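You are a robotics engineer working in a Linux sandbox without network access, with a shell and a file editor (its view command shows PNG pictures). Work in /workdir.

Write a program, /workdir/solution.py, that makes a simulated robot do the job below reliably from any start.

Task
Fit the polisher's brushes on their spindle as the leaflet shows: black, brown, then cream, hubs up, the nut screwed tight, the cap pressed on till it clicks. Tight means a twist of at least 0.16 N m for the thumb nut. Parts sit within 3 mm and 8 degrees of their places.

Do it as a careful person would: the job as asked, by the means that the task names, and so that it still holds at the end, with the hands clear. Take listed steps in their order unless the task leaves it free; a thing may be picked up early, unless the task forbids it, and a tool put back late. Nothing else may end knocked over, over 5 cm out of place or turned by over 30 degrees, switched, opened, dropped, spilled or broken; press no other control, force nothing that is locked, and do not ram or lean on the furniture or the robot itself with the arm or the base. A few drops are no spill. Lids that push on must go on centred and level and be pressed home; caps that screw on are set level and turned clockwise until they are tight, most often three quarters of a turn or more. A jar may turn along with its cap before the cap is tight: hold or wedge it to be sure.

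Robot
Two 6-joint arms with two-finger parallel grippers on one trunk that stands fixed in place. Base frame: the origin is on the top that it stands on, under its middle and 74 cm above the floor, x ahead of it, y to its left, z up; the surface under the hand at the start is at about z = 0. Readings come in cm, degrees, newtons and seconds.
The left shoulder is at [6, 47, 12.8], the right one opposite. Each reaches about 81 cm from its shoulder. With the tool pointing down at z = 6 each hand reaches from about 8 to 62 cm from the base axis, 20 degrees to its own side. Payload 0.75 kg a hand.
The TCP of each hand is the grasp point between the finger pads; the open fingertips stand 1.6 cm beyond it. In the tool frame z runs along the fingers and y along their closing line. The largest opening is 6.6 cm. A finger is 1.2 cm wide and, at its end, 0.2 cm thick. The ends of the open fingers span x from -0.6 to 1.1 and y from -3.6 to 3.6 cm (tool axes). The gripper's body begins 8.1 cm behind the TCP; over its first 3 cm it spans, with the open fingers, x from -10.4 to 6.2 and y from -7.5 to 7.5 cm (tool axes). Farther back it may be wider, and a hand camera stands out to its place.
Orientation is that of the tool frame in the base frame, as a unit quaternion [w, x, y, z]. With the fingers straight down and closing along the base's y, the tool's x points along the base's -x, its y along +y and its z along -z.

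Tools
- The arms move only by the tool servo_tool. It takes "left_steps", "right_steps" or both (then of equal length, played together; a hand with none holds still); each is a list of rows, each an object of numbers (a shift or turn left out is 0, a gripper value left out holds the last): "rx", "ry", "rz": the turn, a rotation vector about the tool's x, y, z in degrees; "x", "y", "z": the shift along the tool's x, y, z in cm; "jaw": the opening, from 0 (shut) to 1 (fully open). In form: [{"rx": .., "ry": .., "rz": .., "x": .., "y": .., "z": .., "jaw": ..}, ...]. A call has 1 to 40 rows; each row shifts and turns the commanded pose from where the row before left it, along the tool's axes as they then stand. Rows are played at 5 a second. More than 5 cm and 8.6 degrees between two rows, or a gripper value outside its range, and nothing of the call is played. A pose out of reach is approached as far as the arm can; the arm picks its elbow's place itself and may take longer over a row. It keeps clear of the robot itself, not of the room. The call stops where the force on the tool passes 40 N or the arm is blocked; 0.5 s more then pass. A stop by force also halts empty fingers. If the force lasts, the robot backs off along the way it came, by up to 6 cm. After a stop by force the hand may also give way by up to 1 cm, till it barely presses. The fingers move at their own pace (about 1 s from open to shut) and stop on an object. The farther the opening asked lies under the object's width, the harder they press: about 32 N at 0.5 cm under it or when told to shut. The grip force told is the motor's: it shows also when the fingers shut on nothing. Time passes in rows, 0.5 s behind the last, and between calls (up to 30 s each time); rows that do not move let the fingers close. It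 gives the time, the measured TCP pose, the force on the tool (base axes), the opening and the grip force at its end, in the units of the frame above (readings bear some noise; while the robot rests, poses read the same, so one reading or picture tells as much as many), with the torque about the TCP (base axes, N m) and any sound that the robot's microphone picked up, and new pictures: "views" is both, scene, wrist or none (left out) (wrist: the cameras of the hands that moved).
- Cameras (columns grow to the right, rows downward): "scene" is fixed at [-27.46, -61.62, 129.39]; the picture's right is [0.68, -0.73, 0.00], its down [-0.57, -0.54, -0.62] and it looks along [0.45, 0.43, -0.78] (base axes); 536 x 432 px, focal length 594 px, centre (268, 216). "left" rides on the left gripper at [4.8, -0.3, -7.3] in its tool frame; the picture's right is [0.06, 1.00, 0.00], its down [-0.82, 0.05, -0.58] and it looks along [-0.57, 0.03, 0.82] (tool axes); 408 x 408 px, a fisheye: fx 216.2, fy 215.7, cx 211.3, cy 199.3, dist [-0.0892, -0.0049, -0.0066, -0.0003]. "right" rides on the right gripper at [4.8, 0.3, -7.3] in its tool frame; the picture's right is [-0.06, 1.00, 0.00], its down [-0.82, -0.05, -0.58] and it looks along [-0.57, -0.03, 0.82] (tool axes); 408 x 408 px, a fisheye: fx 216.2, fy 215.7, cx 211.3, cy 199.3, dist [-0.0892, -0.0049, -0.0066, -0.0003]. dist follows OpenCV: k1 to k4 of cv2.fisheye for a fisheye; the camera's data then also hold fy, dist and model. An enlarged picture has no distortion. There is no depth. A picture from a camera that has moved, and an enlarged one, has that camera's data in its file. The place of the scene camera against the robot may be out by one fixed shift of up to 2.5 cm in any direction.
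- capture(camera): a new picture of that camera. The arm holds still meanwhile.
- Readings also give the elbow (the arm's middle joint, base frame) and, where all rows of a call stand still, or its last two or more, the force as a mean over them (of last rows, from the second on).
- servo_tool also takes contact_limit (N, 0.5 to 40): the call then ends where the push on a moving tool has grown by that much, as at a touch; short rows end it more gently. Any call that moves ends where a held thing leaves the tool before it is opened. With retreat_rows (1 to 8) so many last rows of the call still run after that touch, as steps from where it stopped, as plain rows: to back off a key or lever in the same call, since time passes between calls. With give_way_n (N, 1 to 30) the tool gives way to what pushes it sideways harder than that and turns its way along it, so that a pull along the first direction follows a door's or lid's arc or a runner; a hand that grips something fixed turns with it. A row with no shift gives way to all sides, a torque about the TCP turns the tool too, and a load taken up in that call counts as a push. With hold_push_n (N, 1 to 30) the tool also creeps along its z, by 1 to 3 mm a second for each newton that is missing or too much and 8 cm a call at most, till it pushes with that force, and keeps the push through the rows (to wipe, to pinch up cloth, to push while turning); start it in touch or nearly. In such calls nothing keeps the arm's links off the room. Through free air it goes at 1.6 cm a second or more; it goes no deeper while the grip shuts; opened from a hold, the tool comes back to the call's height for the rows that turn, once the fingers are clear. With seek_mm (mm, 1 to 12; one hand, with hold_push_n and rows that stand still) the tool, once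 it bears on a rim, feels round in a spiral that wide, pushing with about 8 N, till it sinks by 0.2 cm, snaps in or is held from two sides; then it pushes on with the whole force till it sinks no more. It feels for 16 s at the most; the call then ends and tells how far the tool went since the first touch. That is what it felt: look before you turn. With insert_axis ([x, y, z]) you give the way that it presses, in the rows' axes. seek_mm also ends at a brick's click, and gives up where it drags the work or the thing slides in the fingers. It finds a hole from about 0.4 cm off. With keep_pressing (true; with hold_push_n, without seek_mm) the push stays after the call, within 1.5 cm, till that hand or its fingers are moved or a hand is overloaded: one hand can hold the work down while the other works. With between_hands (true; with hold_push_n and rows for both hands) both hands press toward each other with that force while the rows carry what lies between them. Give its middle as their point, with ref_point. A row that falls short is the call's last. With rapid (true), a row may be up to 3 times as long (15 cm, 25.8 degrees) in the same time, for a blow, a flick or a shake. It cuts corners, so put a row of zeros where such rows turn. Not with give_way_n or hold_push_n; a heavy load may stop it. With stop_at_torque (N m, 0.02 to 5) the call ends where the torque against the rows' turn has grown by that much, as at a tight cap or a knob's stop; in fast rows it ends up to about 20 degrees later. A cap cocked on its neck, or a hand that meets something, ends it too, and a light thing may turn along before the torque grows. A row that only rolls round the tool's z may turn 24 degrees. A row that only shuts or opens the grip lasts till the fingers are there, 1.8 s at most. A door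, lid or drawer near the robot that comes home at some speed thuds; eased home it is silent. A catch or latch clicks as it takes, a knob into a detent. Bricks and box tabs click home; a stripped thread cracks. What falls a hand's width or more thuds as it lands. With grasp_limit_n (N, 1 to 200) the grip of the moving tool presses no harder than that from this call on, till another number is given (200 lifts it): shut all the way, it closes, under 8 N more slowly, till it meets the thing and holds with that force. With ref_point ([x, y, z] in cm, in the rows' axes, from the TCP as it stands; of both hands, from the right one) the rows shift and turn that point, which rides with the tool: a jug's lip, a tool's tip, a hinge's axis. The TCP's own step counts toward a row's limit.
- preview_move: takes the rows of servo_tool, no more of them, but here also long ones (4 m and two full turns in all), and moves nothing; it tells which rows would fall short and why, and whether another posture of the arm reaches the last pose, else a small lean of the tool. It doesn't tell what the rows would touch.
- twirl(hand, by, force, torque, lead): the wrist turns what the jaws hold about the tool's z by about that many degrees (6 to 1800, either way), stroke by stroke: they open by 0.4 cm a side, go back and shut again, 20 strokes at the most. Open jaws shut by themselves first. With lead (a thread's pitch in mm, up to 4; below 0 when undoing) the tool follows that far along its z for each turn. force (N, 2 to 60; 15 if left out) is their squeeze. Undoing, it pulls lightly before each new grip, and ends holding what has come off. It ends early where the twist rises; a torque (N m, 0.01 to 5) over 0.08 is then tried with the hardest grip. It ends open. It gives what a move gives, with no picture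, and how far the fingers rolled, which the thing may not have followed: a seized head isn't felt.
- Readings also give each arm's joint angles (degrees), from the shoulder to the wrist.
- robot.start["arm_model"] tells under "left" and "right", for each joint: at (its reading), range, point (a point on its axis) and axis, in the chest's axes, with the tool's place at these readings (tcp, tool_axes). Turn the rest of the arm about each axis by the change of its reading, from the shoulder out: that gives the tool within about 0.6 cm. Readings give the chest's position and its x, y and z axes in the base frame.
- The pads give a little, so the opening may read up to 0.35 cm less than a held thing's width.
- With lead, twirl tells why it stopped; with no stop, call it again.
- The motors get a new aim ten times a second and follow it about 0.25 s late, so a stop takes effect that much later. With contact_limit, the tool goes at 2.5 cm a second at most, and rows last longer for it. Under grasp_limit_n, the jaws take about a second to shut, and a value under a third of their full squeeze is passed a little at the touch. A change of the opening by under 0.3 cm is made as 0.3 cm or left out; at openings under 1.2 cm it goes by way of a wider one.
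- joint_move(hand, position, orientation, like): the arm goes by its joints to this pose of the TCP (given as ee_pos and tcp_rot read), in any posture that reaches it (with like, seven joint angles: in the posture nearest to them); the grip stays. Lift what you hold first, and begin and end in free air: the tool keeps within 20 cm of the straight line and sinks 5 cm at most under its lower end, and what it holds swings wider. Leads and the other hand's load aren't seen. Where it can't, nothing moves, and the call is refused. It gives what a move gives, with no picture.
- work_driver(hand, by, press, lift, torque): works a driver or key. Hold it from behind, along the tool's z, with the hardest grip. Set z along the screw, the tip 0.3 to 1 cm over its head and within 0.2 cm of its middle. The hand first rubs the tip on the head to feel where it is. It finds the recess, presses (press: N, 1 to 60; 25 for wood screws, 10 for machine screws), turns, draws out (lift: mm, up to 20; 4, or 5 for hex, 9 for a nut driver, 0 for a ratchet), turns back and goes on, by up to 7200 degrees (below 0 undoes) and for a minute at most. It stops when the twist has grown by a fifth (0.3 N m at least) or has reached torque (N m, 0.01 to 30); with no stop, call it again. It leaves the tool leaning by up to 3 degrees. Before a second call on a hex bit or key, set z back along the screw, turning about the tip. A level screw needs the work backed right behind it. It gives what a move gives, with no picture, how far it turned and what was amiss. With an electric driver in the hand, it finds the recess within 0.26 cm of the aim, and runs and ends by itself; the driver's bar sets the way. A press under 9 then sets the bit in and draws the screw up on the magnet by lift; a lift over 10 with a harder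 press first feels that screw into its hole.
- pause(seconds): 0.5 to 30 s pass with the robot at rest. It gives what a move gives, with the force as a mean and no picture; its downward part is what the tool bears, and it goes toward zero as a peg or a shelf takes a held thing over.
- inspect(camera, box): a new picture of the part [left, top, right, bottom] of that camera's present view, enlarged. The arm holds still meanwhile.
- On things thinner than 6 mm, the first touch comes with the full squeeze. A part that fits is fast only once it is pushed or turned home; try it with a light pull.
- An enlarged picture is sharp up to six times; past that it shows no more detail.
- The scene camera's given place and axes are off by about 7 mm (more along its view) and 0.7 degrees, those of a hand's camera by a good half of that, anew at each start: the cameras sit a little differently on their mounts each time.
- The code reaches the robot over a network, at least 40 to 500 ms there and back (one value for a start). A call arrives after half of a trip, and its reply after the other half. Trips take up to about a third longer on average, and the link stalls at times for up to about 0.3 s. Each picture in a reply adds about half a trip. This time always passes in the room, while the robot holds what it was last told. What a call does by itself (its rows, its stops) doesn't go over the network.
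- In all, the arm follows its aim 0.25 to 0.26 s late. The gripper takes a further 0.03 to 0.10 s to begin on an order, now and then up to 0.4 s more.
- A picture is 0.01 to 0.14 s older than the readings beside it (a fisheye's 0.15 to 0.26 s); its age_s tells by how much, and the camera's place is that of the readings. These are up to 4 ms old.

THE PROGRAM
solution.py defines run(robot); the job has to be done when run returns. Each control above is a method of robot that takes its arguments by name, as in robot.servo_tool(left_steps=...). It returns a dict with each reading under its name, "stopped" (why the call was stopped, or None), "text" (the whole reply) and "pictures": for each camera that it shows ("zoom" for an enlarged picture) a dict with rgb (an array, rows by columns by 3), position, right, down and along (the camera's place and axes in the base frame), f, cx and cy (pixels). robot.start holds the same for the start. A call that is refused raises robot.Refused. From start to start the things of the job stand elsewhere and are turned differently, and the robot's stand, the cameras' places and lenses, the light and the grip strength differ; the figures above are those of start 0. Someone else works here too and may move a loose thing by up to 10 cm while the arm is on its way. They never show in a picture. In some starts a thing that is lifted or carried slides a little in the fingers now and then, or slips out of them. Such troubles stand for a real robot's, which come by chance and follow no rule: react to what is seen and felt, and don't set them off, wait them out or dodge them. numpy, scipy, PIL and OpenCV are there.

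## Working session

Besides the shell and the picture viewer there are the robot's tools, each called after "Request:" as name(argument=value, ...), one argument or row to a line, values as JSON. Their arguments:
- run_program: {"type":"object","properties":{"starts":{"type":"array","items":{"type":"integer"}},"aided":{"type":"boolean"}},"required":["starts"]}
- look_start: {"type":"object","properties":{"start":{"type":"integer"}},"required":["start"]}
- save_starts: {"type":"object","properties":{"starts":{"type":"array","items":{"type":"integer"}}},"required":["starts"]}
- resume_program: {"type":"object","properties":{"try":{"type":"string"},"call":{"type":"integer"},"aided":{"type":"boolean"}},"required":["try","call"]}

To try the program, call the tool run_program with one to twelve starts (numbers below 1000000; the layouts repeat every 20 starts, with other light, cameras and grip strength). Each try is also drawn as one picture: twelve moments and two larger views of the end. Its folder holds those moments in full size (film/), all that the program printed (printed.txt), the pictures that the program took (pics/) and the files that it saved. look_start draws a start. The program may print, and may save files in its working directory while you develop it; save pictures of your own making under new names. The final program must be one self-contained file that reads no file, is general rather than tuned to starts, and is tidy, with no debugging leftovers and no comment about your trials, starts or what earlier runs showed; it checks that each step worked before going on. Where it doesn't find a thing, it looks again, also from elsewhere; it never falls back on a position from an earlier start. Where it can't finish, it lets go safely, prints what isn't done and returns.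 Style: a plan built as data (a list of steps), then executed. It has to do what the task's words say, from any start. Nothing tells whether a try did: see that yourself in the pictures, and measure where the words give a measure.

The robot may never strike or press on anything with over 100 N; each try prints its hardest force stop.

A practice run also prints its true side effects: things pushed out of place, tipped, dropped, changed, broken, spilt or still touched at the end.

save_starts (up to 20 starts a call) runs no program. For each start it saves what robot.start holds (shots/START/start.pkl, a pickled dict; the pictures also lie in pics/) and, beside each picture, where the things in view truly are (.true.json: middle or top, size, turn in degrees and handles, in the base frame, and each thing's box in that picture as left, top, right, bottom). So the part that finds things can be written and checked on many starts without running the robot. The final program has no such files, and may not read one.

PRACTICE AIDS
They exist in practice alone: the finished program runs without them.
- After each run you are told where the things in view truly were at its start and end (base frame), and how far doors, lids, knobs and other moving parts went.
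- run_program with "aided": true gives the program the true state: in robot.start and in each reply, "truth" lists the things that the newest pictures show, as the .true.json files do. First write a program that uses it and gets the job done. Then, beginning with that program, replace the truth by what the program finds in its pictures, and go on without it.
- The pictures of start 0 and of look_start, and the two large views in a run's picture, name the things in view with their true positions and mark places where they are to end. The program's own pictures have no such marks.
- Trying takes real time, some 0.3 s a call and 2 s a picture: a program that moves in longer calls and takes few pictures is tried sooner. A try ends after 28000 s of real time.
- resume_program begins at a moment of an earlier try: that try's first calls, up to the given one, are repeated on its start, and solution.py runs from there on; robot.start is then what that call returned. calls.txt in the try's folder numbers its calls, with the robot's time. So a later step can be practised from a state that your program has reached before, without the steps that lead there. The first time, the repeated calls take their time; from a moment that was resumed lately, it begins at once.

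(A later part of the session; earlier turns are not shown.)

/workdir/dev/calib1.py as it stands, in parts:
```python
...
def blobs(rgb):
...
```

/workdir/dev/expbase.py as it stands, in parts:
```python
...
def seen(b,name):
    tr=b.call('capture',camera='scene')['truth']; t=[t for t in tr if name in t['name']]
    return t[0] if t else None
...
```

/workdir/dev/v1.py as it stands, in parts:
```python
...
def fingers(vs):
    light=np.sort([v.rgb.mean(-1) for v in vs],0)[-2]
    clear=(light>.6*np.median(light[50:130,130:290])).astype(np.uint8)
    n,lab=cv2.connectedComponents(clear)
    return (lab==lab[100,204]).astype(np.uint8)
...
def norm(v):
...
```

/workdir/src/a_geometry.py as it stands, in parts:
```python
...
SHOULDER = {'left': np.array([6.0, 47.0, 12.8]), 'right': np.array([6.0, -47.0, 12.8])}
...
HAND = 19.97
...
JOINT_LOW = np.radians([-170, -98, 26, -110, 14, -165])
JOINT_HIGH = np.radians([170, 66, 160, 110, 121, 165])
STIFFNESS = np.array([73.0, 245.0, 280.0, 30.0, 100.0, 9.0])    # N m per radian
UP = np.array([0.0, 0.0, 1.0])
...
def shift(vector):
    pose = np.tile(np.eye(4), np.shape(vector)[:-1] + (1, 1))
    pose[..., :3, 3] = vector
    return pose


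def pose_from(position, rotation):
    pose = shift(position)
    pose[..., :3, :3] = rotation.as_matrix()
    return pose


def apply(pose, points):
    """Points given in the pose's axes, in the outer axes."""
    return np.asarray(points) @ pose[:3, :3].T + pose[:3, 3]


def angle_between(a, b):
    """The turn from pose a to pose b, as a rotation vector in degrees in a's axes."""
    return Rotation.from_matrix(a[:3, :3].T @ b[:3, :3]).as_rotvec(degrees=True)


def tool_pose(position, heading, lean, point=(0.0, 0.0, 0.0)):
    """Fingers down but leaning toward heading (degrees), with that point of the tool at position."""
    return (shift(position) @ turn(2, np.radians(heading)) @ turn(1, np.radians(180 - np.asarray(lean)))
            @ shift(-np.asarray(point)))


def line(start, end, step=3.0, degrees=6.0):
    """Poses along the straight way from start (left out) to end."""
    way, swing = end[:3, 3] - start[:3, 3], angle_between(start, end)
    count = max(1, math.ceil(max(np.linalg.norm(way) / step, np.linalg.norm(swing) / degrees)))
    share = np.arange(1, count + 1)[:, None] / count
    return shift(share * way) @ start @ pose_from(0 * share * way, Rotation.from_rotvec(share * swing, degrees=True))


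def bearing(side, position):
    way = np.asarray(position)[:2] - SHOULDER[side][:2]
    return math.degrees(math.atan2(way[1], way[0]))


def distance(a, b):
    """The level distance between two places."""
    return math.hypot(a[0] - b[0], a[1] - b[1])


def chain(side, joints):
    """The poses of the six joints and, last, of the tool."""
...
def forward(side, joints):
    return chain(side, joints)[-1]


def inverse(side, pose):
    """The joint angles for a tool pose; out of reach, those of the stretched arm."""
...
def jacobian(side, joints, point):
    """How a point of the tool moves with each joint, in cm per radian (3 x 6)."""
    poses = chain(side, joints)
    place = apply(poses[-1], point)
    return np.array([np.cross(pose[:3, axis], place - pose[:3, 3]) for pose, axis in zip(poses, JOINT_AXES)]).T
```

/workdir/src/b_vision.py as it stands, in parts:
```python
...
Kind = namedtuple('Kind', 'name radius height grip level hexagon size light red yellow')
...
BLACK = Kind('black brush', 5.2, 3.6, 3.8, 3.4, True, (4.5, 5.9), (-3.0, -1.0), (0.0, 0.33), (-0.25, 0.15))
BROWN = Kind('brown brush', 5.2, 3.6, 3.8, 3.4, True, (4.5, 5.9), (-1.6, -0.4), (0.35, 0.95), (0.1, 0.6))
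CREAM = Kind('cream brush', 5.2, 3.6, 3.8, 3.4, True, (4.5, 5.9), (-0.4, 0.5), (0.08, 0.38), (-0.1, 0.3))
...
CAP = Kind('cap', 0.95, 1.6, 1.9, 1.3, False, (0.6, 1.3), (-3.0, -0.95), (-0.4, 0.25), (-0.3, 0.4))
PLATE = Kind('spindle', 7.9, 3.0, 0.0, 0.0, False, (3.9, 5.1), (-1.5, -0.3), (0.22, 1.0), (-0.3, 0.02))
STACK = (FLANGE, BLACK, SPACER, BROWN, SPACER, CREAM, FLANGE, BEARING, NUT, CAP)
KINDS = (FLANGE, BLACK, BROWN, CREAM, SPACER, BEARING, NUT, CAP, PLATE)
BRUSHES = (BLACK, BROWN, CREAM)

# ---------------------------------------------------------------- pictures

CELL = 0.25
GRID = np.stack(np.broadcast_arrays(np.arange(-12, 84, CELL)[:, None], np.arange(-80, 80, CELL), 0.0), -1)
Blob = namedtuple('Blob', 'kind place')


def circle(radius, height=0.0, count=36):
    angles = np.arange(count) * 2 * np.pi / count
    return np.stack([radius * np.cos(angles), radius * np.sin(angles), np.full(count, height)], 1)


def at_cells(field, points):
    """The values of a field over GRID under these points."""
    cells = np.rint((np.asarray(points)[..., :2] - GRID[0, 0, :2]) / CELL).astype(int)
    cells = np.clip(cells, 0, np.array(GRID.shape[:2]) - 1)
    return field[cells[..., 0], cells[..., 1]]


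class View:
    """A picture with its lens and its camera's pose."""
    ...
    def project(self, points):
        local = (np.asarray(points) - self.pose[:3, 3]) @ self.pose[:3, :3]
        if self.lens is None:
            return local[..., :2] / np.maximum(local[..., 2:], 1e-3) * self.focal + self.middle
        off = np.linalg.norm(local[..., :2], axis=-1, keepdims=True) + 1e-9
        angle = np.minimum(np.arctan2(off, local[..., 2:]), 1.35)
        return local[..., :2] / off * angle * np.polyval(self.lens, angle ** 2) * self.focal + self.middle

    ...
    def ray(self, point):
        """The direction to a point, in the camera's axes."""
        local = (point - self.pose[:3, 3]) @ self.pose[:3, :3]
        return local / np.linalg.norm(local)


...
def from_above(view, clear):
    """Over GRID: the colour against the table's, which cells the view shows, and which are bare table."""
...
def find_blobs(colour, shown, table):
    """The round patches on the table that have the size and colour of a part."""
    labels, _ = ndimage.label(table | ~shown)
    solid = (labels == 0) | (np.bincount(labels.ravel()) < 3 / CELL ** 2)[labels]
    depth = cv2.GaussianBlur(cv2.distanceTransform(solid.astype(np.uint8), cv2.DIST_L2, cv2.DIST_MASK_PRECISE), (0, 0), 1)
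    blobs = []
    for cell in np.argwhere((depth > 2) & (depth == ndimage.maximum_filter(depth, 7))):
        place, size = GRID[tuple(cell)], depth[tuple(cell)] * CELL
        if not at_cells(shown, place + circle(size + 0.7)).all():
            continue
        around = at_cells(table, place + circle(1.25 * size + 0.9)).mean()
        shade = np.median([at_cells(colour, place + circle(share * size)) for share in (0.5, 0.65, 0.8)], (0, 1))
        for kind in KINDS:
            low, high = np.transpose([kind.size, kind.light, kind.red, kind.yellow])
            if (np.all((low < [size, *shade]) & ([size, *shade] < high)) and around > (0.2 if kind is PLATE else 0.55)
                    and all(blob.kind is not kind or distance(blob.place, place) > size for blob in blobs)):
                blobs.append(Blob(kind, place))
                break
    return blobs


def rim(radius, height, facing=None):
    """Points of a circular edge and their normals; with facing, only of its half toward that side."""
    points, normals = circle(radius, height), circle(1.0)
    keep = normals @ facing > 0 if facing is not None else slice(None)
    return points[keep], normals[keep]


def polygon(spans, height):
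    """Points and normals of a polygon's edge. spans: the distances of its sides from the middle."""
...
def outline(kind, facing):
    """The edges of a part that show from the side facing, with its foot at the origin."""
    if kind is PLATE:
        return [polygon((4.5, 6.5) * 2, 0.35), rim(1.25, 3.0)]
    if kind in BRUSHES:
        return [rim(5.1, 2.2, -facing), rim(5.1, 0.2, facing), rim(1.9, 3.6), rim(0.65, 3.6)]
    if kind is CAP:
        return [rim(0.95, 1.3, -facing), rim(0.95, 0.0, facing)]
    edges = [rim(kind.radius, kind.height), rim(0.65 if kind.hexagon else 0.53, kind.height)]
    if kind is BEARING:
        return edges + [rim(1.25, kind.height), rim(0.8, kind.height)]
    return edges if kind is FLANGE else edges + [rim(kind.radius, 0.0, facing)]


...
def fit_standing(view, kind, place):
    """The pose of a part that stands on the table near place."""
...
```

```bash
cd /workdir && cat dev/lib0.py | head -90; for r in 006 007 008; do echo == $r; tail -c 2500 runs/${r}_start0/printed.txt; done
```

```text
import numpy as np, pickle, math
from scipy.spatial.transform import Rotation as Rot
def qR(q): return Rot.from_quat([q[1],q[2],q[3],q[0]]).as_matrix()
def Rq(R):
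    x,y,z,w=Rot.from_matrix(R).as_quat(); return [float(w),float(x),float(y),float(z)]
def tool_R(az,tilt):
    return Rot.from_euler('z',az,degrees=True).as_matrix()@Rot.from_euler('y',180-tilt,degrees=True).as_matrix()
class B:
    def __init__(s,robot):
        s.r=robot; s.last=robot.start; s.log=[]
        s.cmd={h:s.pose(h) for h in ('left','right')}
    def pose(s,h): return np.array(s.last[h+'_ee_pos'],float),qR(s.last[h+'_tcp_rot'])
    def call(s,name,**k):
        r=getattr(s.r,name)(**k)
        if 'left_ee_pos' in r or 'right_ee_pos' in r: s.last={**s.last,**r}
        s.log.append((name,k,r)); return r
    def rows(s,h,p,R,step=3.0,turn=6.0,jaw=None,n=None):
        p0,R0=s.cmd[h]; rv=Rot.from_matrix(R0.T@R).as_rotvec()
        n=n or max(1,math.ceil(max(np.linalg.norm(p-p0)/step,np.degrees(np.linalg.norm(rv))/turn)))
        out=[]; Rc=R0
        for i in range(n):
            d=Rc.T@((p-p0)/n); a=np.degrees(rv/n)
            row=dict(zip(('x','y','z','rx','ry','rz'),map(float,[*d,*a])))
            if jaw is not None: row['jaw']=jaw
            out.append(row); Rc=Rc@Rot.from_rotvec(rv/n).as_matrix()
        return out
    def move(s,h,p,R,step=3.0,turn=6.0,jaw=None,n=None,**k):
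        p=np.array(p,float); rows=s.rows(h,p,R,step,turn,jaw,n)
        for i in range(0,len(rows),40):
            r=s.call('servo_tool',**{h+'_steps':rows[i:i+40]},**k)
        s.cmd[h]=(p,R); pm,Rm=s.pose(h)
        print('move',h,p.round(2),'err',(pm-p).round(2),np.degrees(Rot.from_matrix(Rm@R.T).as_rotvec()).round(2),'F',r[h+'_wrist_force'],r['stopped'],'q',r[h+'_joint angles'],'t',r['clock'])
        return r
    def save(s,n='log.pkl'): pickle.dump((s.r.start,s.log),open(n,'wb'))
== 006
.44 -2.17] [0.2, -1.1, -1.6] [-0.15, -0.02, 0.02] 25.8
cmd -1.50 [-1.69 -0.78 -1.55 -1.69 -1.36 -1.77] [3.6, -6.1, 3.0] [0.09, 0.06, 0.01] 26.6
cmd -1.25 [-1.55 -0.81 -1.46 -1.19 -1.05 -1.41] [3.5, -4.1, 2.5] [-0.1, 0.0, 0.0] 27.5
cmd -1.00 [-1.36 -0.74 -0.4  -0.79 -1.38 -1.24] [4.5, -5.3, 2.7] [0.07, 0.07, -0.02] 28.4
cmd -0.75 [-0.95 -0.79 -0.06 -0.6  -1.33 -0.87] [1.2, -1.9, 1.6] [-0.1, -0.05, -0.01] 29.4
cmd -0.50 [-0.73 -0.79 -0.06 -0.5  -0.69 -0.71] [1.4, -3.4, 2.7] [0.11, 0.07, -0.01] 30.2
cmd -0.25 [-0.57 -0.81  0.03 -0.2  -0.52 -0.33] [-0.9, -0.2, 1.0] [-0.01, 0.04, 0.0] 31.1
cmd 0.00 [-0.32 -0.69  0.53  0.03 -0.45 -0.29] [0.1, -2.2, 2.3] [0.0, 0.06, 0.0] 31.9
big
cmd 2.00 [1.7  1.53 2.08 2.14 2.02 1.56] [-1.2, 1.0, -1.4] [-0.09, -0.02, -0.02] 32.9
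     [1.73 1.54 2.21 2.08 1.98 1.59]
cmd 0.00 [-0.47  0.89  1.12  0.48  0.39 -0.13] [0.1, -0.6, -1.5] [0.11, 0.01, 0.03] 36.4
     [-0.46  0.81  0.91  0.4   0.37 -0.21]
cmd -2.00 [-2.39 -0.82 -1.63 -1.55 -1.32 -2.21] [0.1, -1.7, 0.3] [0.06, 0.0, -0.01] 40.1
     [-2.33 -0.88 -1.9  -1.67 -1.31 -2.1 ]
cmd 0.00 [-0.19 -0.99  0.65 -0.12 -0.59 -0.11] [1.6, -0.9, 1.8] [-0.15, 0.01, -0.01] 43.6
     [-0.22 -0.85  0.74 -0.07 -0.42 -0.13]
cmd 1.00 [0.6  0.09 1.52 1.26 0.56 0.46] [1.3, -0.2, 2.6] [-0.1, 0.0, -0.01] 47.2
     [0.66 0.13 1.79 1.19 0.6  0.51]
cmd 0.00 [-0.13  0.07  1.14  0.44  0.16  0.01] [-1.6, 2.4, -0.8] [0.11, -0.01, 0.03] 50.8
     [-0.14  0.05  1.05  0.32  0.06 -0.1 ]
cmd -1.00 [-1.25 -0.02  0.07 -0.45 -0.87 -1.18] [-0.6, -0.2, -1.5] [0.13, -0.04, 0.05] 54.4
     [-1.26 -0.16 -0.02 -0.64 -1.02 -1.14]
cmd 0.00 [-0.3  -0.01 -0.18  0.11 -0.03 -0.52] [1.2, -0.7, 1.5] [-0.13, 0.0, -0.02] 57.9
     [-0.29 -0.1   0.13  0.18 -0.18 -0.41]
dither
cmd 2.00 [1.97 1.33 2.19 1.71 1.77 1.87] [-0.3, -1.0, 1.7] [-0.16, 0.0, -0.03] 61.4
Traceback (most recent call last):
  File "solution.py", line 98, in run
    r=b.call('servo_tool',left_steps=rows); print('   d',np.degrees(qm()-q0))
  File "solution.py", line 14, in call
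    r=getattr(s.r,name)(**k)
Refused: row 1 steps farther than a row can; nothing moved
== 007
02 -0.45]
-0.2 [-0.05  0.54 -0.49  0.09  0.34 -0.  ] [ 0.12 -0.02 -0.23]
-0.4 [-0.04  0.64 -0.24  0.1   0.25 -0.  ] [ 0.1  -0.01 -0.47]
-0.6 [-0.05  0.74 -0.21  0.09  0.24 -0.  ] [ 0.13 -0.02 -0.58]
-0.8 [-0.07  0.84 -0.25  0.07  0.13 -0.  ] [ 0.18 -0.05 -0.63]
-1.0 [-0.06  0.92 -0.77  0.08  0.42 -0.01] [ 0.23 -0.04 -0.41]
-1.2 [-0.04  1.01 -0.63  0.06  0.45 -0.01] [ 0.2  -0.02 -0.58]
-1.4 [-0.1   1.05 -0.49  0.23  0.35 -0.01] [ 0.21 -0.01 -0.7 ]
-1.6 [-0.1   1.1  -0.58  0.13  0.38 -0.01] [ 0.23 -0.03 -0.69]
-1.8 [-0.02  1.05 -0.4   0.03  0.24 -0.01] [ 0.23 -0.01 -0.76]
-2.0 [-0.02  1.12 -0.51  0.03  0.44 -0.01] [ 0.21 -0.01 -0.78]
-2.2 [-0.02  1.17 -0.53  0.02  0.38 -0.01] [ 0.24 -0.01 -0.8 ]
-2.4 [-0.01  1.21 -0.54  0.03  0.37 -0.01] [ 0.24  0.   -0.83]
-2.6 [-0.01  1.26 -0.79  0.04  0.58 -0.01] [ 0.24  0.01 -0.73]
-2.8 [-0.01  1.3  -0.77  0.04  0.59 -0.01] [ 0.24  0.01 -0.78]
every row is in reach
every row is in reach
move left [28. 12. 26.] err [ 0.3  -0.24 -0.17] [0.32 0.19 0.18] F [2.8, -4.7, 1.5] None q [57.8, -1.8, 0.0, 88.6, -0.3, 73.5, 1.0] t 90.4
move left [26. 12.  4.] err [ 0.36 -0.07  0.65] [-0.4  -0.59  0.38] F [0.1, -0.3, 2.0] None q [60.7, 7.6, 0.0, 120.3, -3.2, 31.7, 6.3] t 92.6
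move left [26. 12. -1.] err [ 0.34 -0.22  2.89] [-0.62 -0.64 -0.06] F [-1.6, 2.8, 4.1] stopped in row 8 (left hand): the force on the tool changed by as much as was asked; the commanded pose now lies on the row's line, as far along as the tool got q [60.8, 11.3, 0.0, 121.9, -3.5, 26.1, 6.5] t 94.8
clock: 94.8
left_ee_pos: [26.34, 11.78, 1.89]
left_tcp_rot: [0.16, 0.47, 0.864, -0.085]
left_wrist_force: [-1.6, 2.8, 4.1]
left_torque: [-0.05, 0.02, -0.1]
left_gripper_width: 3.3
left_gripper_force: 0.1
left_joint angles: [60.8, 11.3, 0.0, 121.9, -3.5, 26.1, 6.5]
left_elbow: [11.69, 36.83, 41.09]
right_ee_pos: [30.1, -46.99, 32.44]
right_tcp_rot: [-0.006, -0.002, 1.0, 0.0]
right_wrist_force: [-0.6, -0.8, -0.7]
right_torque: [-0.02, 0.02, -0.02]
right_gripper_width: 6.59
right_gripper_force: 0.1
clock: 96.1
left_ee_pos: [26.34, 11.78, 1.89]
left_tcp_rot: [0.16, 0.469, 0.864, -0.085]
left_wrist_force: [-1.0, 1.9, 1.5]
left_mean force: [-0.75, 2.15, 1.71]
clock: 97.4
left_ee_pos: [26.34, 11.77, 1.89]
left_tcp_rot: [0.16, 0.469, 0.864, -0.085]
left_wrist_force: [-0.7, 0.6, 0.2]
left_mean force: [-0.3, 0.85, 0.29]

clock: 98.6
left_ee_pos: [25.96, 12.61, 4.24]
left_tcp_rot: [0.157, 0.468, 0.866, -0.081]
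left_wrist_force: [2.2, -3.9, -1.8]
left_torque: [-0.09, -0.01, -0.03]
== 008
e [-0.04 -0.05 -0.08] [-0.1   0.45 -0.3 ] trim [-0.36 -0.03  1.25] F [5.2, -6.6, 0.5] w 4.94 None 
  at [35.94  1.   18.76] e [-0.04 -0.05 -0.21] [-0.01  0.4  -0.33] trim [-0.38 -0.06  1.25] F [5.6, -6.6, 1.2] w 4.94 None 
  at [35.92  0.99 18.64] e [-0.02 -0.04 -0.39] [ 0.09  0.67 -0.24] trim [-0.4  -0.08  1.25] F [5.3, -6.0, 2.4] w 4.94 None 
  at [35.97  0.96 18.59] e [-0.07 -0.01 -0.64] [ 0.44  0.77 -0.31] trim [-0.41 -0.1   1.25] F [5.6, -5.5, 4.6] w 4.94 None 
  at [36.06  1.03 17.67] e [-0.16 -0.08 -0.52] [ 0.74  0.88 -0.51] trim [-0.44 -0.11  1.25] F [6.2, -6.7, 1.5] w 4.94 None 
  at [36.04  1.03 17.02] e [-0.14 -0.08 -0.67] [ 0.73  1.07 -0.41] trim [-0.53 -0.15  1.25] F [6.0, -5.9, 2.1] w 4.94 None 
  at [36.06  1.03 16.67] e [-0.16 -0.08 -1.12] [ 0.84  1.07 -0.45] trim [-0.59 -0.19  1.25] F [4.7, -4.1, 2.7] w 4.94 None 
  at [36.04  1.06 15.85] e [-0.14 -0.11 -1.1 ] [ 0.87  1.17 -0.4 ] trim [-0.67 -0.23  1.25] F [4.4, -2.9, 2.3] w 4.94 None 
end {'name': 'brush flange', 'centre': [35.8, 1.0, 15.6], 'size': [5.0, 5.0, 0.9], 'yaw': -146.0, 'tilt': 1, 'foot_top_z': [15.1, 16.1]}
 jaw 6.05 0.1 ["left joints allow a turn about the tool's z of: [170.0, -170.0]", 'heard: thud']
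released {'name': 'brush flange', 'centre': [35.8, 1.0, 3.5], 'size': [5.0, 5.0, 0.9], 'yaw': -150.0, 'tilt': 0, 'foot_top_z': [3.0, 3.9]}
Traceback (most recent call last):
  File "solution.py", line 142, in run
    G,R=fetch(b,a,[54.2,12.6,1.8],3.6,3.8,True,gz=3.4); thread(b,a,G,3.4,15)
        ~~~~~^^^^^^^^^^^^^^^^^^^^^^^^^^^^^^^^^^^^^^^^^
  File "solution.py", line 119, in fetch
    a.free(G,[p[0],p[1],max(p[2],27)],a.true()[1]); a.free(G,[c[0],c[1],26],R,jaw=min(1,(dia+2)/6.6)); a.free(G,c+[0,0,5],R); a.settle(G,c+[0,0,1.5],R); look(b)
                                                    ~~~~~~^^^^^^^^^^^^^^^^^^^^^^^^^^^^^^^^^^^^^^^^^^^
  File "solution.py", line 105, in free
    s.trim=np.zeros(3); s.rtrim=np.zeros(3); return s.send(G,p,R,**k)
                                                    ~~~~~~^^^^^^^^^^^
  File "solution.py", line 92, in send
    pc,Rc=fk(s.h,ik(s.h,p-R@G,R)-OFF); Rc2=Rot.from_rotvec(s.rtrim).as_matrix()@Rc; pc=pc+s.trim+Rc@G-Rc2@G
                 ~~~~~~~~~~~~~~~^~~~
TypeError: unsupported operand type(s) for -: 'NoneType' and 'float'
```

```bash
cd /workdir && cat > src/c_arm.py <<'EOF'

# ---------------------------------------------------------------- an arm

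GRIP = np.array([0.1, 0.0, 1.0])            # the point between the pads that takes a part
FINGERTIP = np.array([0.85, 0.0, 1.6])      # the fingertips' edge that is lowest when the tool leans
CAMERA = np.array([4.8, 0.0, -7.3])
OPEN = 6.6
CRUISE = 31.0                               # at this height the hand and its load pass over everything
# How far the readings may be out: the joints (degrees), the arm's base and the camera (cm), the camera's axes (degrees).
ERROR_SPREAD = np.array([0.8, 0.4, 0.4, 2.5, 1.5, 2.5, 0.5, 0.3, 0.2, 0.3, 0.3, 0.5, 0.4, 0.4, 0.4])
JOINT_STEP = np.radians([3.5, 3.5, 4, 7, 7, 7])
JOINT_STILL = np.radians([0.06, 0.06, 0.1, 0.2, 0.15, 0.5])


class Trouble(Exception):
    """Something didn't go as it should."""


class Stopped(Trouble):
    """A move ended before its goal."""


def joint_line(start, end):
    count = max(1, math.ceil(np.max(abs(end - start) / JOINT_STEP)))
    return start + np.arange(1, count + 1)[:, None] / count * (end - start)


def rows_along(poses):
    """The rows that lead from the first of these poses through the others."""
    return [dict(zip(('x', 'y', 'z', 'rx', 'ry', 'rz'), map(float, [*(inv(a) @ b)[:3, 3], *angle_between(a, b)])))
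            for a, b in zip(poses, poses[1:])]


class Arm:
    """Moves one hand by its true pose: the readings' errors and the joints' friction are allowed for."""

    def __init__(self, robot, side):
        self.robot, self.side, self.reply = robot, side, robot.start
        self.errors = np.zeros(len(ERROR_SPREAD))
        # How far each joint's aim has to lead it when it goes down and when it goes up, and which it did last.
        self.slack = np.radians([[-0.2, -0.8, -0.4, -0.4, -0.3, -0.3], [0.2, 0.2, 0.4, 0.4, 0.2, 0.3]])
        self.rising = np.zeros(6, int)
        self.wide = self.tag(View(robot.start['pictures'][side]))
        self.clear = None
        self.sounds = []
        self.relax()

    def read(self, name):
        return np.array(self.reply[f'{self.side}_{name}'])

    def reading(self):
        return pose_from(self.read('ee_pos'), Rotation.from_quat(np.roll(self.read('tcp_rot'), -1)))

    def joints(self):
        return inverse(self.side, self.reading())

    def true_pose(self, joints):
        return shift(self.errors[6:9]) @ forward(self.side, joints + np.radians(self.errors[:6]))

    def pose(self):
        return self.true_pose(self.joints())

    def solve(self, poses):
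        """The joint readings at which the tool truly has these poses."""
        return inverse(self.side, shift(-self.errors[6:9]) @ poses) - np.radians(self.errors[:6])

    def camera_pose(self, joints, mount):
        error = pose_from(CAMERA + self.errors[9:12], Rotation.from_rotvec(self.errors[12:], degrees=True))
        return self.true_pose(joints) @ error @ shift(-CAMERA) @ mount

    def tag(self, view):
        """Notes how the arm stood for this view, and gives it its camera's true pose."""
        view.arm, view.joints, view.mount = self, self.joints(), inv(self.reading()) @ view.pose
        view.pose = self.camera_pose(view.joints, view.mount)
        return view

    def look(self):
        return self.tag(View(self.robot.capture(camera=self.side)['pictures'][self.side]))

    def close_up(self, point, radius):
        """An enlarged view of what lies within radius of a point."""
        self.wide.pose = self.camera_pose(self.joints(), self.wide.mount)
        size = self.wide.image.shape[0]
        half = np.clip(self.wide.focal[0] * radius / np.linalg.norm(point - self.wide.pose[:3, 3]), 34, 150)
        middle = np.clip(self.wide.project(point), half + 1, size - half - 1)
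        box = [int(edge) for edge in (*(middle - half), *(middle + half))]
        return self.tag(View(self.robot.inspect(camera=self.side, box=box)['pictures']['zoom']))

    def relax(self):
        """Makes the pose where the arm stands its aim."""
        self.aim = self.reading()
        self.reply = self.robot.joint_move(hand=self.side, position=self.read('ee_pos').tolist(),
                                           orientation=self.read('tcp_rot').tolist(),
                                           like=self.read('joint angles').tolist())

    def play(self, rows, **options):
        for first in range(0, len(rows), 40):
            self.reply = self.robot.servo_tool(**{f'{self.side}_steps': rows[first:first + 40]}, **options)
            self.sounds.append(str(self.reply.get('heard')))
            if self.reply['stopped'] or 'out of reach' in self.reply['text']:
                stop = Stopped(self.reply['stopped'] or 'a pose is out of reach')
                stop.torque = self.read('torque')
                self.relax()
                raise stop

    def steer(self, path, free=True, push=0.0, **options):
        """Goes through these joint angles. free: in the air, where a miss shows the friction. push: N downward."""
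        last, aims = self.joints(), [self.aim]
        for joints in path:
            moving = abs(joints - last) > JOINT_STILL
            self.rising, last = np.where(moving, joints > last, self.rising), np.where(moving, joints, last)
            lead = self.slack[self.rising, range(6)] - push * jacobian(self.side, joints, GRIP)[2] / 100 / STIFFNESS
            aims.extend(line(aims[-1], forward(self.side, joints + lead), 4.5, 8.0))
        self.aim = aims[-1]
        self.play(rows_along(aims) + [{'x': 0.0}], **options)
        if free:
            self.slack[self.rising, range(6)] += np.clip(0.5 * (path[-1] - self.joints()), -0.005, 0.005)

    def move(self, pose, step=2.0, **options):
        self.steer(self.solve(line(self.pose(), pose, step)), **options)

    def travel(self, pose):
        self.steer(joint_line(self.joints(), self.solve(pose)))

    def settle(self, pose, tolerance=0.1, tries=5):
        """Moves to a pose and corrects till the grip point is there. Gives what is left of the miss."""
        for _ in range(tries):
            self.move(pose, 1.0)
            miss = np.linalg.norm(apply(pose, GRIP) - apply(self.pose(), GRIP))
            if miss < tolerance:
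                break
        return miss

    def overhead(self, pose):
        """The poses from this one up to cruising height, drawn in where the arm is too short."""
        rises = np.linspace(0, max(CRUISE - apply(pose, GRIP)[2], 0.0), 9)[1:]
        poses = shift(rises[:, None] * UP) @ pose
        wrists = poses[:, :3, 3] - HAND * poses[:, :3, 2] - SHOULDER[self.side]
        out = np.hypot(wrists[:, 0], wrists[:, 1])
        excess = np.maximum(out - np.sqrt(58.0 ** 2 - wrists[:, 2] ** 2), 0)
        return shift(-wrists * (1, 1, 0) * (excess / out)[:, None]) @ poses

    def rise(self):
        if apply(self.pose(), GRIP)[2] < CRUISE - 1.5:
            self.steer(self.solve(self.overhead(self.pose())))

    def come_down_to(self, pose):
        """Goes over everything to above this pose, and down to it."""
        self.rise()
        poses = self.overhead(pose)
        self.steer(np.vstack([joint_line(self.joints(), self.solve(poses[-1])), self.solve(poses[-2::-1]), self.solve(pose)]))

    def place_at(self, angle, reach, height):
        """A place by its bearing from the shoulder (degrees, outward positive), its reach and its height."""
        angle = math.radians(angle) * np.sign(SHOULDER[self.side][1])
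        return np.array([*(SHOULDER[self.side][:2] + reach * np.array([math.cos(angle), math.sin(angle)])), height])

    def facing(self, place, swing, lean, point=GRIP):
        """The tool at a place, leaning away from the shoulder but swung round by that many degrees."""
        return tool_pose(place, bearing(self.side, place) + swing, lean, point)

    def park(self):
        self.come_down_to(self.facing(self.place_at(20, 28, CRUISE + 2), 0, 10))

    def reaches(self, poses):
        joints = self.solve(poses)
        return np.all((JOINT_LOW < joints) & (joints < JOINT_HIGH)) and np.abs(np.diff(joints, axis=0)).max() < 0.8

    def allows(self, poses):
        """Whether the robot finds these poses clear of itself."""
        joints = self.solve(poses)
        path = np.vstack([np.linspace(self.joints(), joints[0], 12)[1:], joints[1:]])
        rows = rows_along([self.aim, *forward(self.side, path)])
        return 'every row is in reach' in self.robot.preview_move(**{f'{self.side}_steps': rows})['text']

    def give(self):
        """How far the tool yields upward, in cm per newton."""
        return np.sum(jacobian(self.side, self.joints(), GRIP)[2] ** 2 / STIFFNESS) / 100

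    def open(self, width=OPEN):
        self.play([{'jaw': min(width / OPEN, 1.0)}])

    def shut(self, force):
        self.play([{'jaw': 0.0}, {'x': 0.0}], grasp_limit_n=force)

    def holds(self, kind):
        return -0.45 < self.read('gripper_width') - kind.grip < 0.2 and self.read('gripper_force') > 3
EOF
cat > src/d_bench.py <<'EOF'

# ---------------------------------------------------------------- the bench

Sighting = namedtuple('Sighting', 'view kind ray')
# Boxes round the gripper's body in the tool's axes: the rail, the motor, two cameras and the wrist.
BODY = (((-2.5, 3.0), (-7.5, 7.5), (-10.2, -7.3)), ((-4.0, 2.0), (-3.2, 3.2), (-16.0, -8.5)),
        ((-11.0, -4.0), (-2.7, 2.7), (-13.7, -9.3)), ((3.0, 6.3), (-1.5, 1.5), (-9.6, -7.0)),
        ((-4.0, 4.0), (-4.0, 4.0), (-24.0, -16.0)))


def hand_points(opening):
    """Points that fill the gripper, in the tool's axes."""
    boxes = list(BODY)
    for z in np.linspace(1.6, -7.3, 12):
        taper = min((1.6 - z) / 6.6, 1.0)
        for side in (1, -1):
            across = side * opening / 2, side * (opening / 2 + 0.3 + 2.0 * taper)
            boxes.append(((-0.4 - 2.6 * taper, 1.0 + 2.0 * taper), across, (z, z)))
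    return np.array([point for box in boxes for point in itertools.product(
        *(np.linspace(a, b, math.ceil(abs(b - a) / 1.8) + 1) for a, b in box))])


def forearm_points(arm, poses):
    """Points on the forearm's underside at these poses of the tool."""
    links = chain(arm.side, arm.solve(poses))
    axis = np.linspace(links[2][:, :3, 3], links[4][:, :3, 3], 14)
    return axis[:, :, None] + np.vstack([circle(3.5, -2.5, 8), circle(1.5, -4.0, 4)])


def approach(grasp):
    """The poses of the tool just above a grasp, and back from there where it looks at the part."""
    above = shift(3.0 * UP) @ grasp
    return above, above @ shift(-5.0 * UP)


def opening_for(kind):
    return min(kind.grip + 1.6, OPEN)


def seat_of(stack):
    """The height at which the next part sits on this stack."""
    return SEAT + sum(kind.height for kind in stack)


def finger_mask(views):
    """Where the hand camera's picture shows the room rather than the open fingers."""
    light = np.exp(np.sort([view.image.mean(-1) for view in views], 0)[-2])
    rows, columns = light.shape
    labels, _ = ndimage.label(light > 0.6 * np.median(light[rows // 8:rows // 3, columns // 3:-columns // 3]))
    room = labels == np.bincount(labels[labels > 0]).argmax()
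    return cv2.erode(room.astype(np.float32), np.ones((5, 5)), borderValue=0)


def place_of(sighting):
    eye, way = sighting.view.pose[:3, 3], sighting.view.pose[:3, :3] @ sighting.ray
    return (eye + way * (sighting.kind.height - eye[2]) / way[2]) * (1, 1, 0)


def agreeing(sightings, kind, count, tolerance):
    """Up to count groups of sightings that put such a part at one place, each as (place, sightings)."""
    left, groups = [sighting for sighting in sightings if sighting.kind is kind], []
    while len(left) > 1 and len(groups) < count:
        places = np.array([place_of(sighting) for sighting in left])
        near = np.linalg.norm(places[:, None] - places, axis=-1) < tolerance
        members = near[near.sum(1).argmax()]
        if members.sum() < 2:
            break
        groups.append((np.median(places[members], 0), list(itertools.compress(left, members))))
        left = list(itertools.compress(left, ~members))
    return groups


def calibrate(arms, views, groups):
    """Finds the arms' errors at which the sightings of each group meet in one point. Gives those points."""
    sightings = [(sighting, index) for index, (_, members) in enumerate(groups) for sighting in members]
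    heights = np.array([members[0].kind.height for _, members in groups])
    count = len(arms) * len(ERROR_SPREAD)

    def misses(values):
        points, result = np.column_stack([values[count:].reshape(-1, 2), heights]), []
        for arm, errors in zip(arms, values[:count].reshape(len(arms), -1)):
            arm.errors = errors
            result.append(errors / ERROR_SPREAD)
            own = [(s.view.joints, s.view.mount, s.ray, points[index]) for s, index in sightings if s.view.arm is arm]
            if own:
                joints, mounts, rays, targets = map(np.array, zip(*own))
                cameras = arm.camera_pose(joints, mounts)
                ways = np.einsum('nij,ni->nj', cameras[:, :3, :3], targets - cameras[:, :3, 3])
                off = (ways / np.linalg.norm(ways, axis=1, keepdims=True) - rays) / 0.0014
                result.append((off * (1 + (off ** 2).sum(1, keepdims=True) / 4) ** -0.35).ravel())
        return np.concatenate(result)

    best = least_squares(misses, np.concatenate([arm.errors for arm in arms] + [place[:2] for place, _ in groups])).x
    misses(best)
    for view in views:
        view.pose = view.arm.camera_pose(view.joints, view.mount)
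    return np.column_stack([best[count:].reshape(-1, 2), 0 * heights])


class Part:
    """A loose part, where it was last seen, and whether it is known to be there still."""

    def __init__(self, kind):
        self.kind, self.place, self.found = kind, None, False


class Bench:
    """What is known of the table: the loose parts, the spindle with its stack, and the room left for a hand."""

    def __init__(self):
        self.loose = [Part(kind) for kind in STACK]
        self.stack = []
        self.spindle = None
        self.bare = np.zeros(GRID.shape[:2], bool)
        self.walls = None

    def columns(self, stack):
        """The spindle and its stack as upright cylinders (radius, height)."""
        return [(3.6, SEAT), (1.2, TIP.height + 0.6)] + [(kind.radius, seat_of(stack[:k + 1])) for k, kind in enumerate(stack)]

    def sight(self, view):
        """The parts that a view shows on the table. Notes the bare table, and which parts have left their places."""
        clear = view.arm.clear.copy()
        for radius, height in self.columns(self.stack)[1:] if self.spindle is not None else ():
            corners = view.project(apply(self.spindle, np.vstack([circle(radius, SEAT), circle(radius, height)])))
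            cv2.fillConvexPoly(clear, cv2.convexHull(corners.astype(np.int32)), 0)
        colour, shown, table = from_above(view, clear)
        self.bare |= table
        for part in self.loose:
            if part.found and at_cells(table, part.place + circle(0.55 * part.kind.radius)).mean() > 0.7:
                part.found = False
        return [Sighting(view, kind, view.ray(fit_standing(view, kind, place)[:3, 3] + kind.height * UP))
                for kind, place in find_blobs(colour, shown, table)]

    def take_stock(self, sightings):
        """Gives the parts that are missing the places where such parts were seen."""
        for kind in set(STACK):
            parts = [part for part in self.loose if part.kind is kind]
            for place, _ in agreeing(sightings, kind, len(parts), 1.2):
                missing = [part for part in parts if not part.found]
                if missing and all(distance(part.place, place) > 1.8 * kind.radius for part in parts if part.found):
                    missing[0].place, missing[0].found = place, True

    def map_walls(self):
        """Takes what is neither bare table nor a part for the leaflet or a wall, which lean away from the robot."""
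        blocked = ~self.bare & (GRID[..., 0] > 20)
        for place, radius in [(part.place, part.kind.radius) for part in self.loose if part.found] + [(self.spindle[:3, 3], PLATE.radius)]:
            blocked &= np.linalg.norm(GRID - place, axis=-1) > radius + 0.5
        blocked = ndimage.binary_opening(blocked, np.ones((13, 13)))
        labels, _ = ndimage.label(blocked)
        blocked &= (np.bincount(labels.ravel()) > 100 / CELL ** 2)[labels]
        depth = np.cumsum(np.maximum.accumulate(blocked, 0), 0) * CELL
        self.walls = np.minimum(3.0 * depth, 27.0).astype(np.float32)

    def heights(self, margin, parts, stack):
        """Over GRID, how high a hand has to keep to stay margin clear of these parts and of all that is fixed."""
        width = 2 * round((margin + 0.5) / CELL) + 1
        field = cv2.dilate(self.walls, cv2.getStructuringElement(cv2.MORPH_ELLIPSE, (width, width)))
        field[field == 0] = -1.0
        inside = (abs((GRID - self.spindle[:3, 3]) @ self.spindle[:3, :2]) < np.array(PLATE_SPANS) + margin).all(-1)
        field[inside] = np.maximum(field[inside], PLATE.height)
        columns = [(np.zeros(3), 5.5, 60.0)] + [(shoulder, 10.0, 3.0) for shoulder in SHOULDER.values()]
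        columns += [(self.spindle[:3, 3], radius, height) for radius, height in self.columns(stack)]
        columns += [(apply(self.spindle, (3.3 * i, 5.3 * j, 0)), 0.9, 1.0) for i in (1, -1) for j in (1, -1)]
        columns += [(part.place, part.kind.radius, part.kind.height) for part in parts if part.found]
        for place, radius, height in columns:
            inside = np.hypot(GRID[:, :1, 0] - place[0], GRID[:1, :, 1] - place[1]) < radius + margin
            field[inside] = np.maximum(field[inside], height + 0.6 * margin)
        return field

    def grasps(self, arm, kind, place, leans, others, stack, margins=(1.5, 0.9, 0.4)):
        """The grasps of a part at this place that the arm can come to and leave, the best first."""
        hand = hand_points(opening_for(kind))
        choices = sorted(itertools.product(range(-96, 97, 8), leans), key=lambda c: abs(c[0]) + 4 * abs(c[1] - leans[0]))
        for margin in margins:
            field = self.heights(margin, others, stack)
            for swing, lean in choices:
                grasp = arm.facing(place + kind.level * UP, swing, lean)
                above, back = approach(grasp)
                poses = np.array([*arm.overhead(back)[::-1], back, *line(back, above), grasp])
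                if not arm.reaches(poses):
                    continue
                load = apply(inv(grasp), place + circle(kind.radius))
                points = [apply(pose, hand) for pose in poses] + [apply(pose, load) for pose in poses[:9]]
                points = np.vstack(points + [forearm_points(arm, poses).reshape(-1, 3)])
                if np.all(points[:, 2] > at_cells(field, points)):
                    yield Grasp(grasp, lean, poses)

    def free_spots(self, kind, others, arms):
        """Bare places with room round them for this part that these arms reach with ease, the best first."""
        room = ndimage.distance_transform_edt(self.bare & (self.heights(0.0, others, STACK) < 0)) * CELL - kind.radius
        places, room = GRID[::8, ::8].reshape(-1, 3), room[::8, ::8].ravel()
        reach = np.array([np.linalg.norm(places[:, :2] - SHOULDER[arm.side][:2], axis=1) for arm in arms])
        crowding = np.maximum(kind.radius + 14 - np.linalg.norm(places - self.spindle[:3, 3], axis=1), 0)
        score = np.minimum(room, 5) - 0.2 * abs(reach - 42).max(0) - 0.3 * crowding
        order = np.argsort(-score)
        return places[order[(room[order] > 1.2) & (reach[:, order].max(0) < 66)]]
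EOF
python3 - <<'EOF'
import re
p='/workdir/src/d_bench.py'; s=open(p).read()
s=s.replace("Sighting = namedtuple('Sighting', 'view kind ray')\n","Sighting = namedtuple('Sighting', 'view kind ray')\nGrasp = namedtuple('Grasp', 'pose lean way')\n"); open(p,'w').write(s)
p='/workdir/src/a_geometry.py'; s=open(p).read()
s=s.replace("import numpy as np\n","import numpy as np\nfrom numpy.linalg import inv\n"); open(p,'w').write(s)
p='/workdir/src/b_vision.py'; s=open(p).read()
s=s.replace("PLATE = Kind('spindle', 7.9, 3.0,","PLATE = Kind('spindle', 7.9, 0.35,")
s=s.replace("STACK = (","TIP = Kind('tip', 0.5, 21.8, 0.0, 0.0, False, None, None, None, None)\nSTACK = (")
s=s.replace("BRUSHES = (BLACK, BROWN, CREAM)\n","""BRUSHES = (BLACK, BROWN, CREAM)
PLATE_SPANS = (4.5, 6.5)
SEAT = 3.0              # the height at which the stack begins
HEXAGON_TOP = 17.9      # where the shaft's six-sided length ends
""")
s=s.replace("return [polygon((4.5, 6.5) * 2, 0.35), rim(1.25, 3.0)]","return [polygon(PLATE_SPANS * 2, kind.height), rim(1.25, SEAT)]")
s=s.replace("    if kind in BRUSHES:\n        return [rim(5.1","""    if kind is TIP:
        across = np.cross(UP, facing) / np.linalg.norm(facing[:2])
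        flanks = [(side * kind.radius * across + np.linspace(19.3, 21.3, 8)[:, None] * UP, np.tile(side * across, (8, 1)))
                  for side in (1, -1)]
        return [rim(0.41, kind.height)] + flanks
    if kind in BRUSHES:
        return [rim(5.1""")
s=s.replace("Blob = namedtuple('Blob', 'kind place')\n","")
s=s.replace("and all(blob.kind is not kind or distance(blob.place, place) > size for blob in blobs)):\n                blobs.append(Blob(kind, place))","and all(other is not kind or distance(spot, place) > size for other, spot in blobs)):\n                blobs.append((kind, place))")
s=s.replace("that have the size and colour of a part.","that have the size and colour of a part, as (kind, place).")
open(p,'w').write(s)
EOF
cat runs/021_start0/calls.txt | head -5; python3 -c "
import pickle
for r in ('019_start0','020_start0','018_start0'):
    d=pickle.load(open('/workdir/runs/'+r+'/log.pkl','rb'))
    for n,k,x in d[1]:
        if n in('preview_move','joint_move'): print(n,str(k)[:200],repr(x['text'][-250:]))
" | head -8
```

```text
1 3.4 s servo_tool
2 4.5 s servo_tool
3 5.6 s servo_tool
4 6.6 s servo_tool
5 7.7 s servo_tool
```

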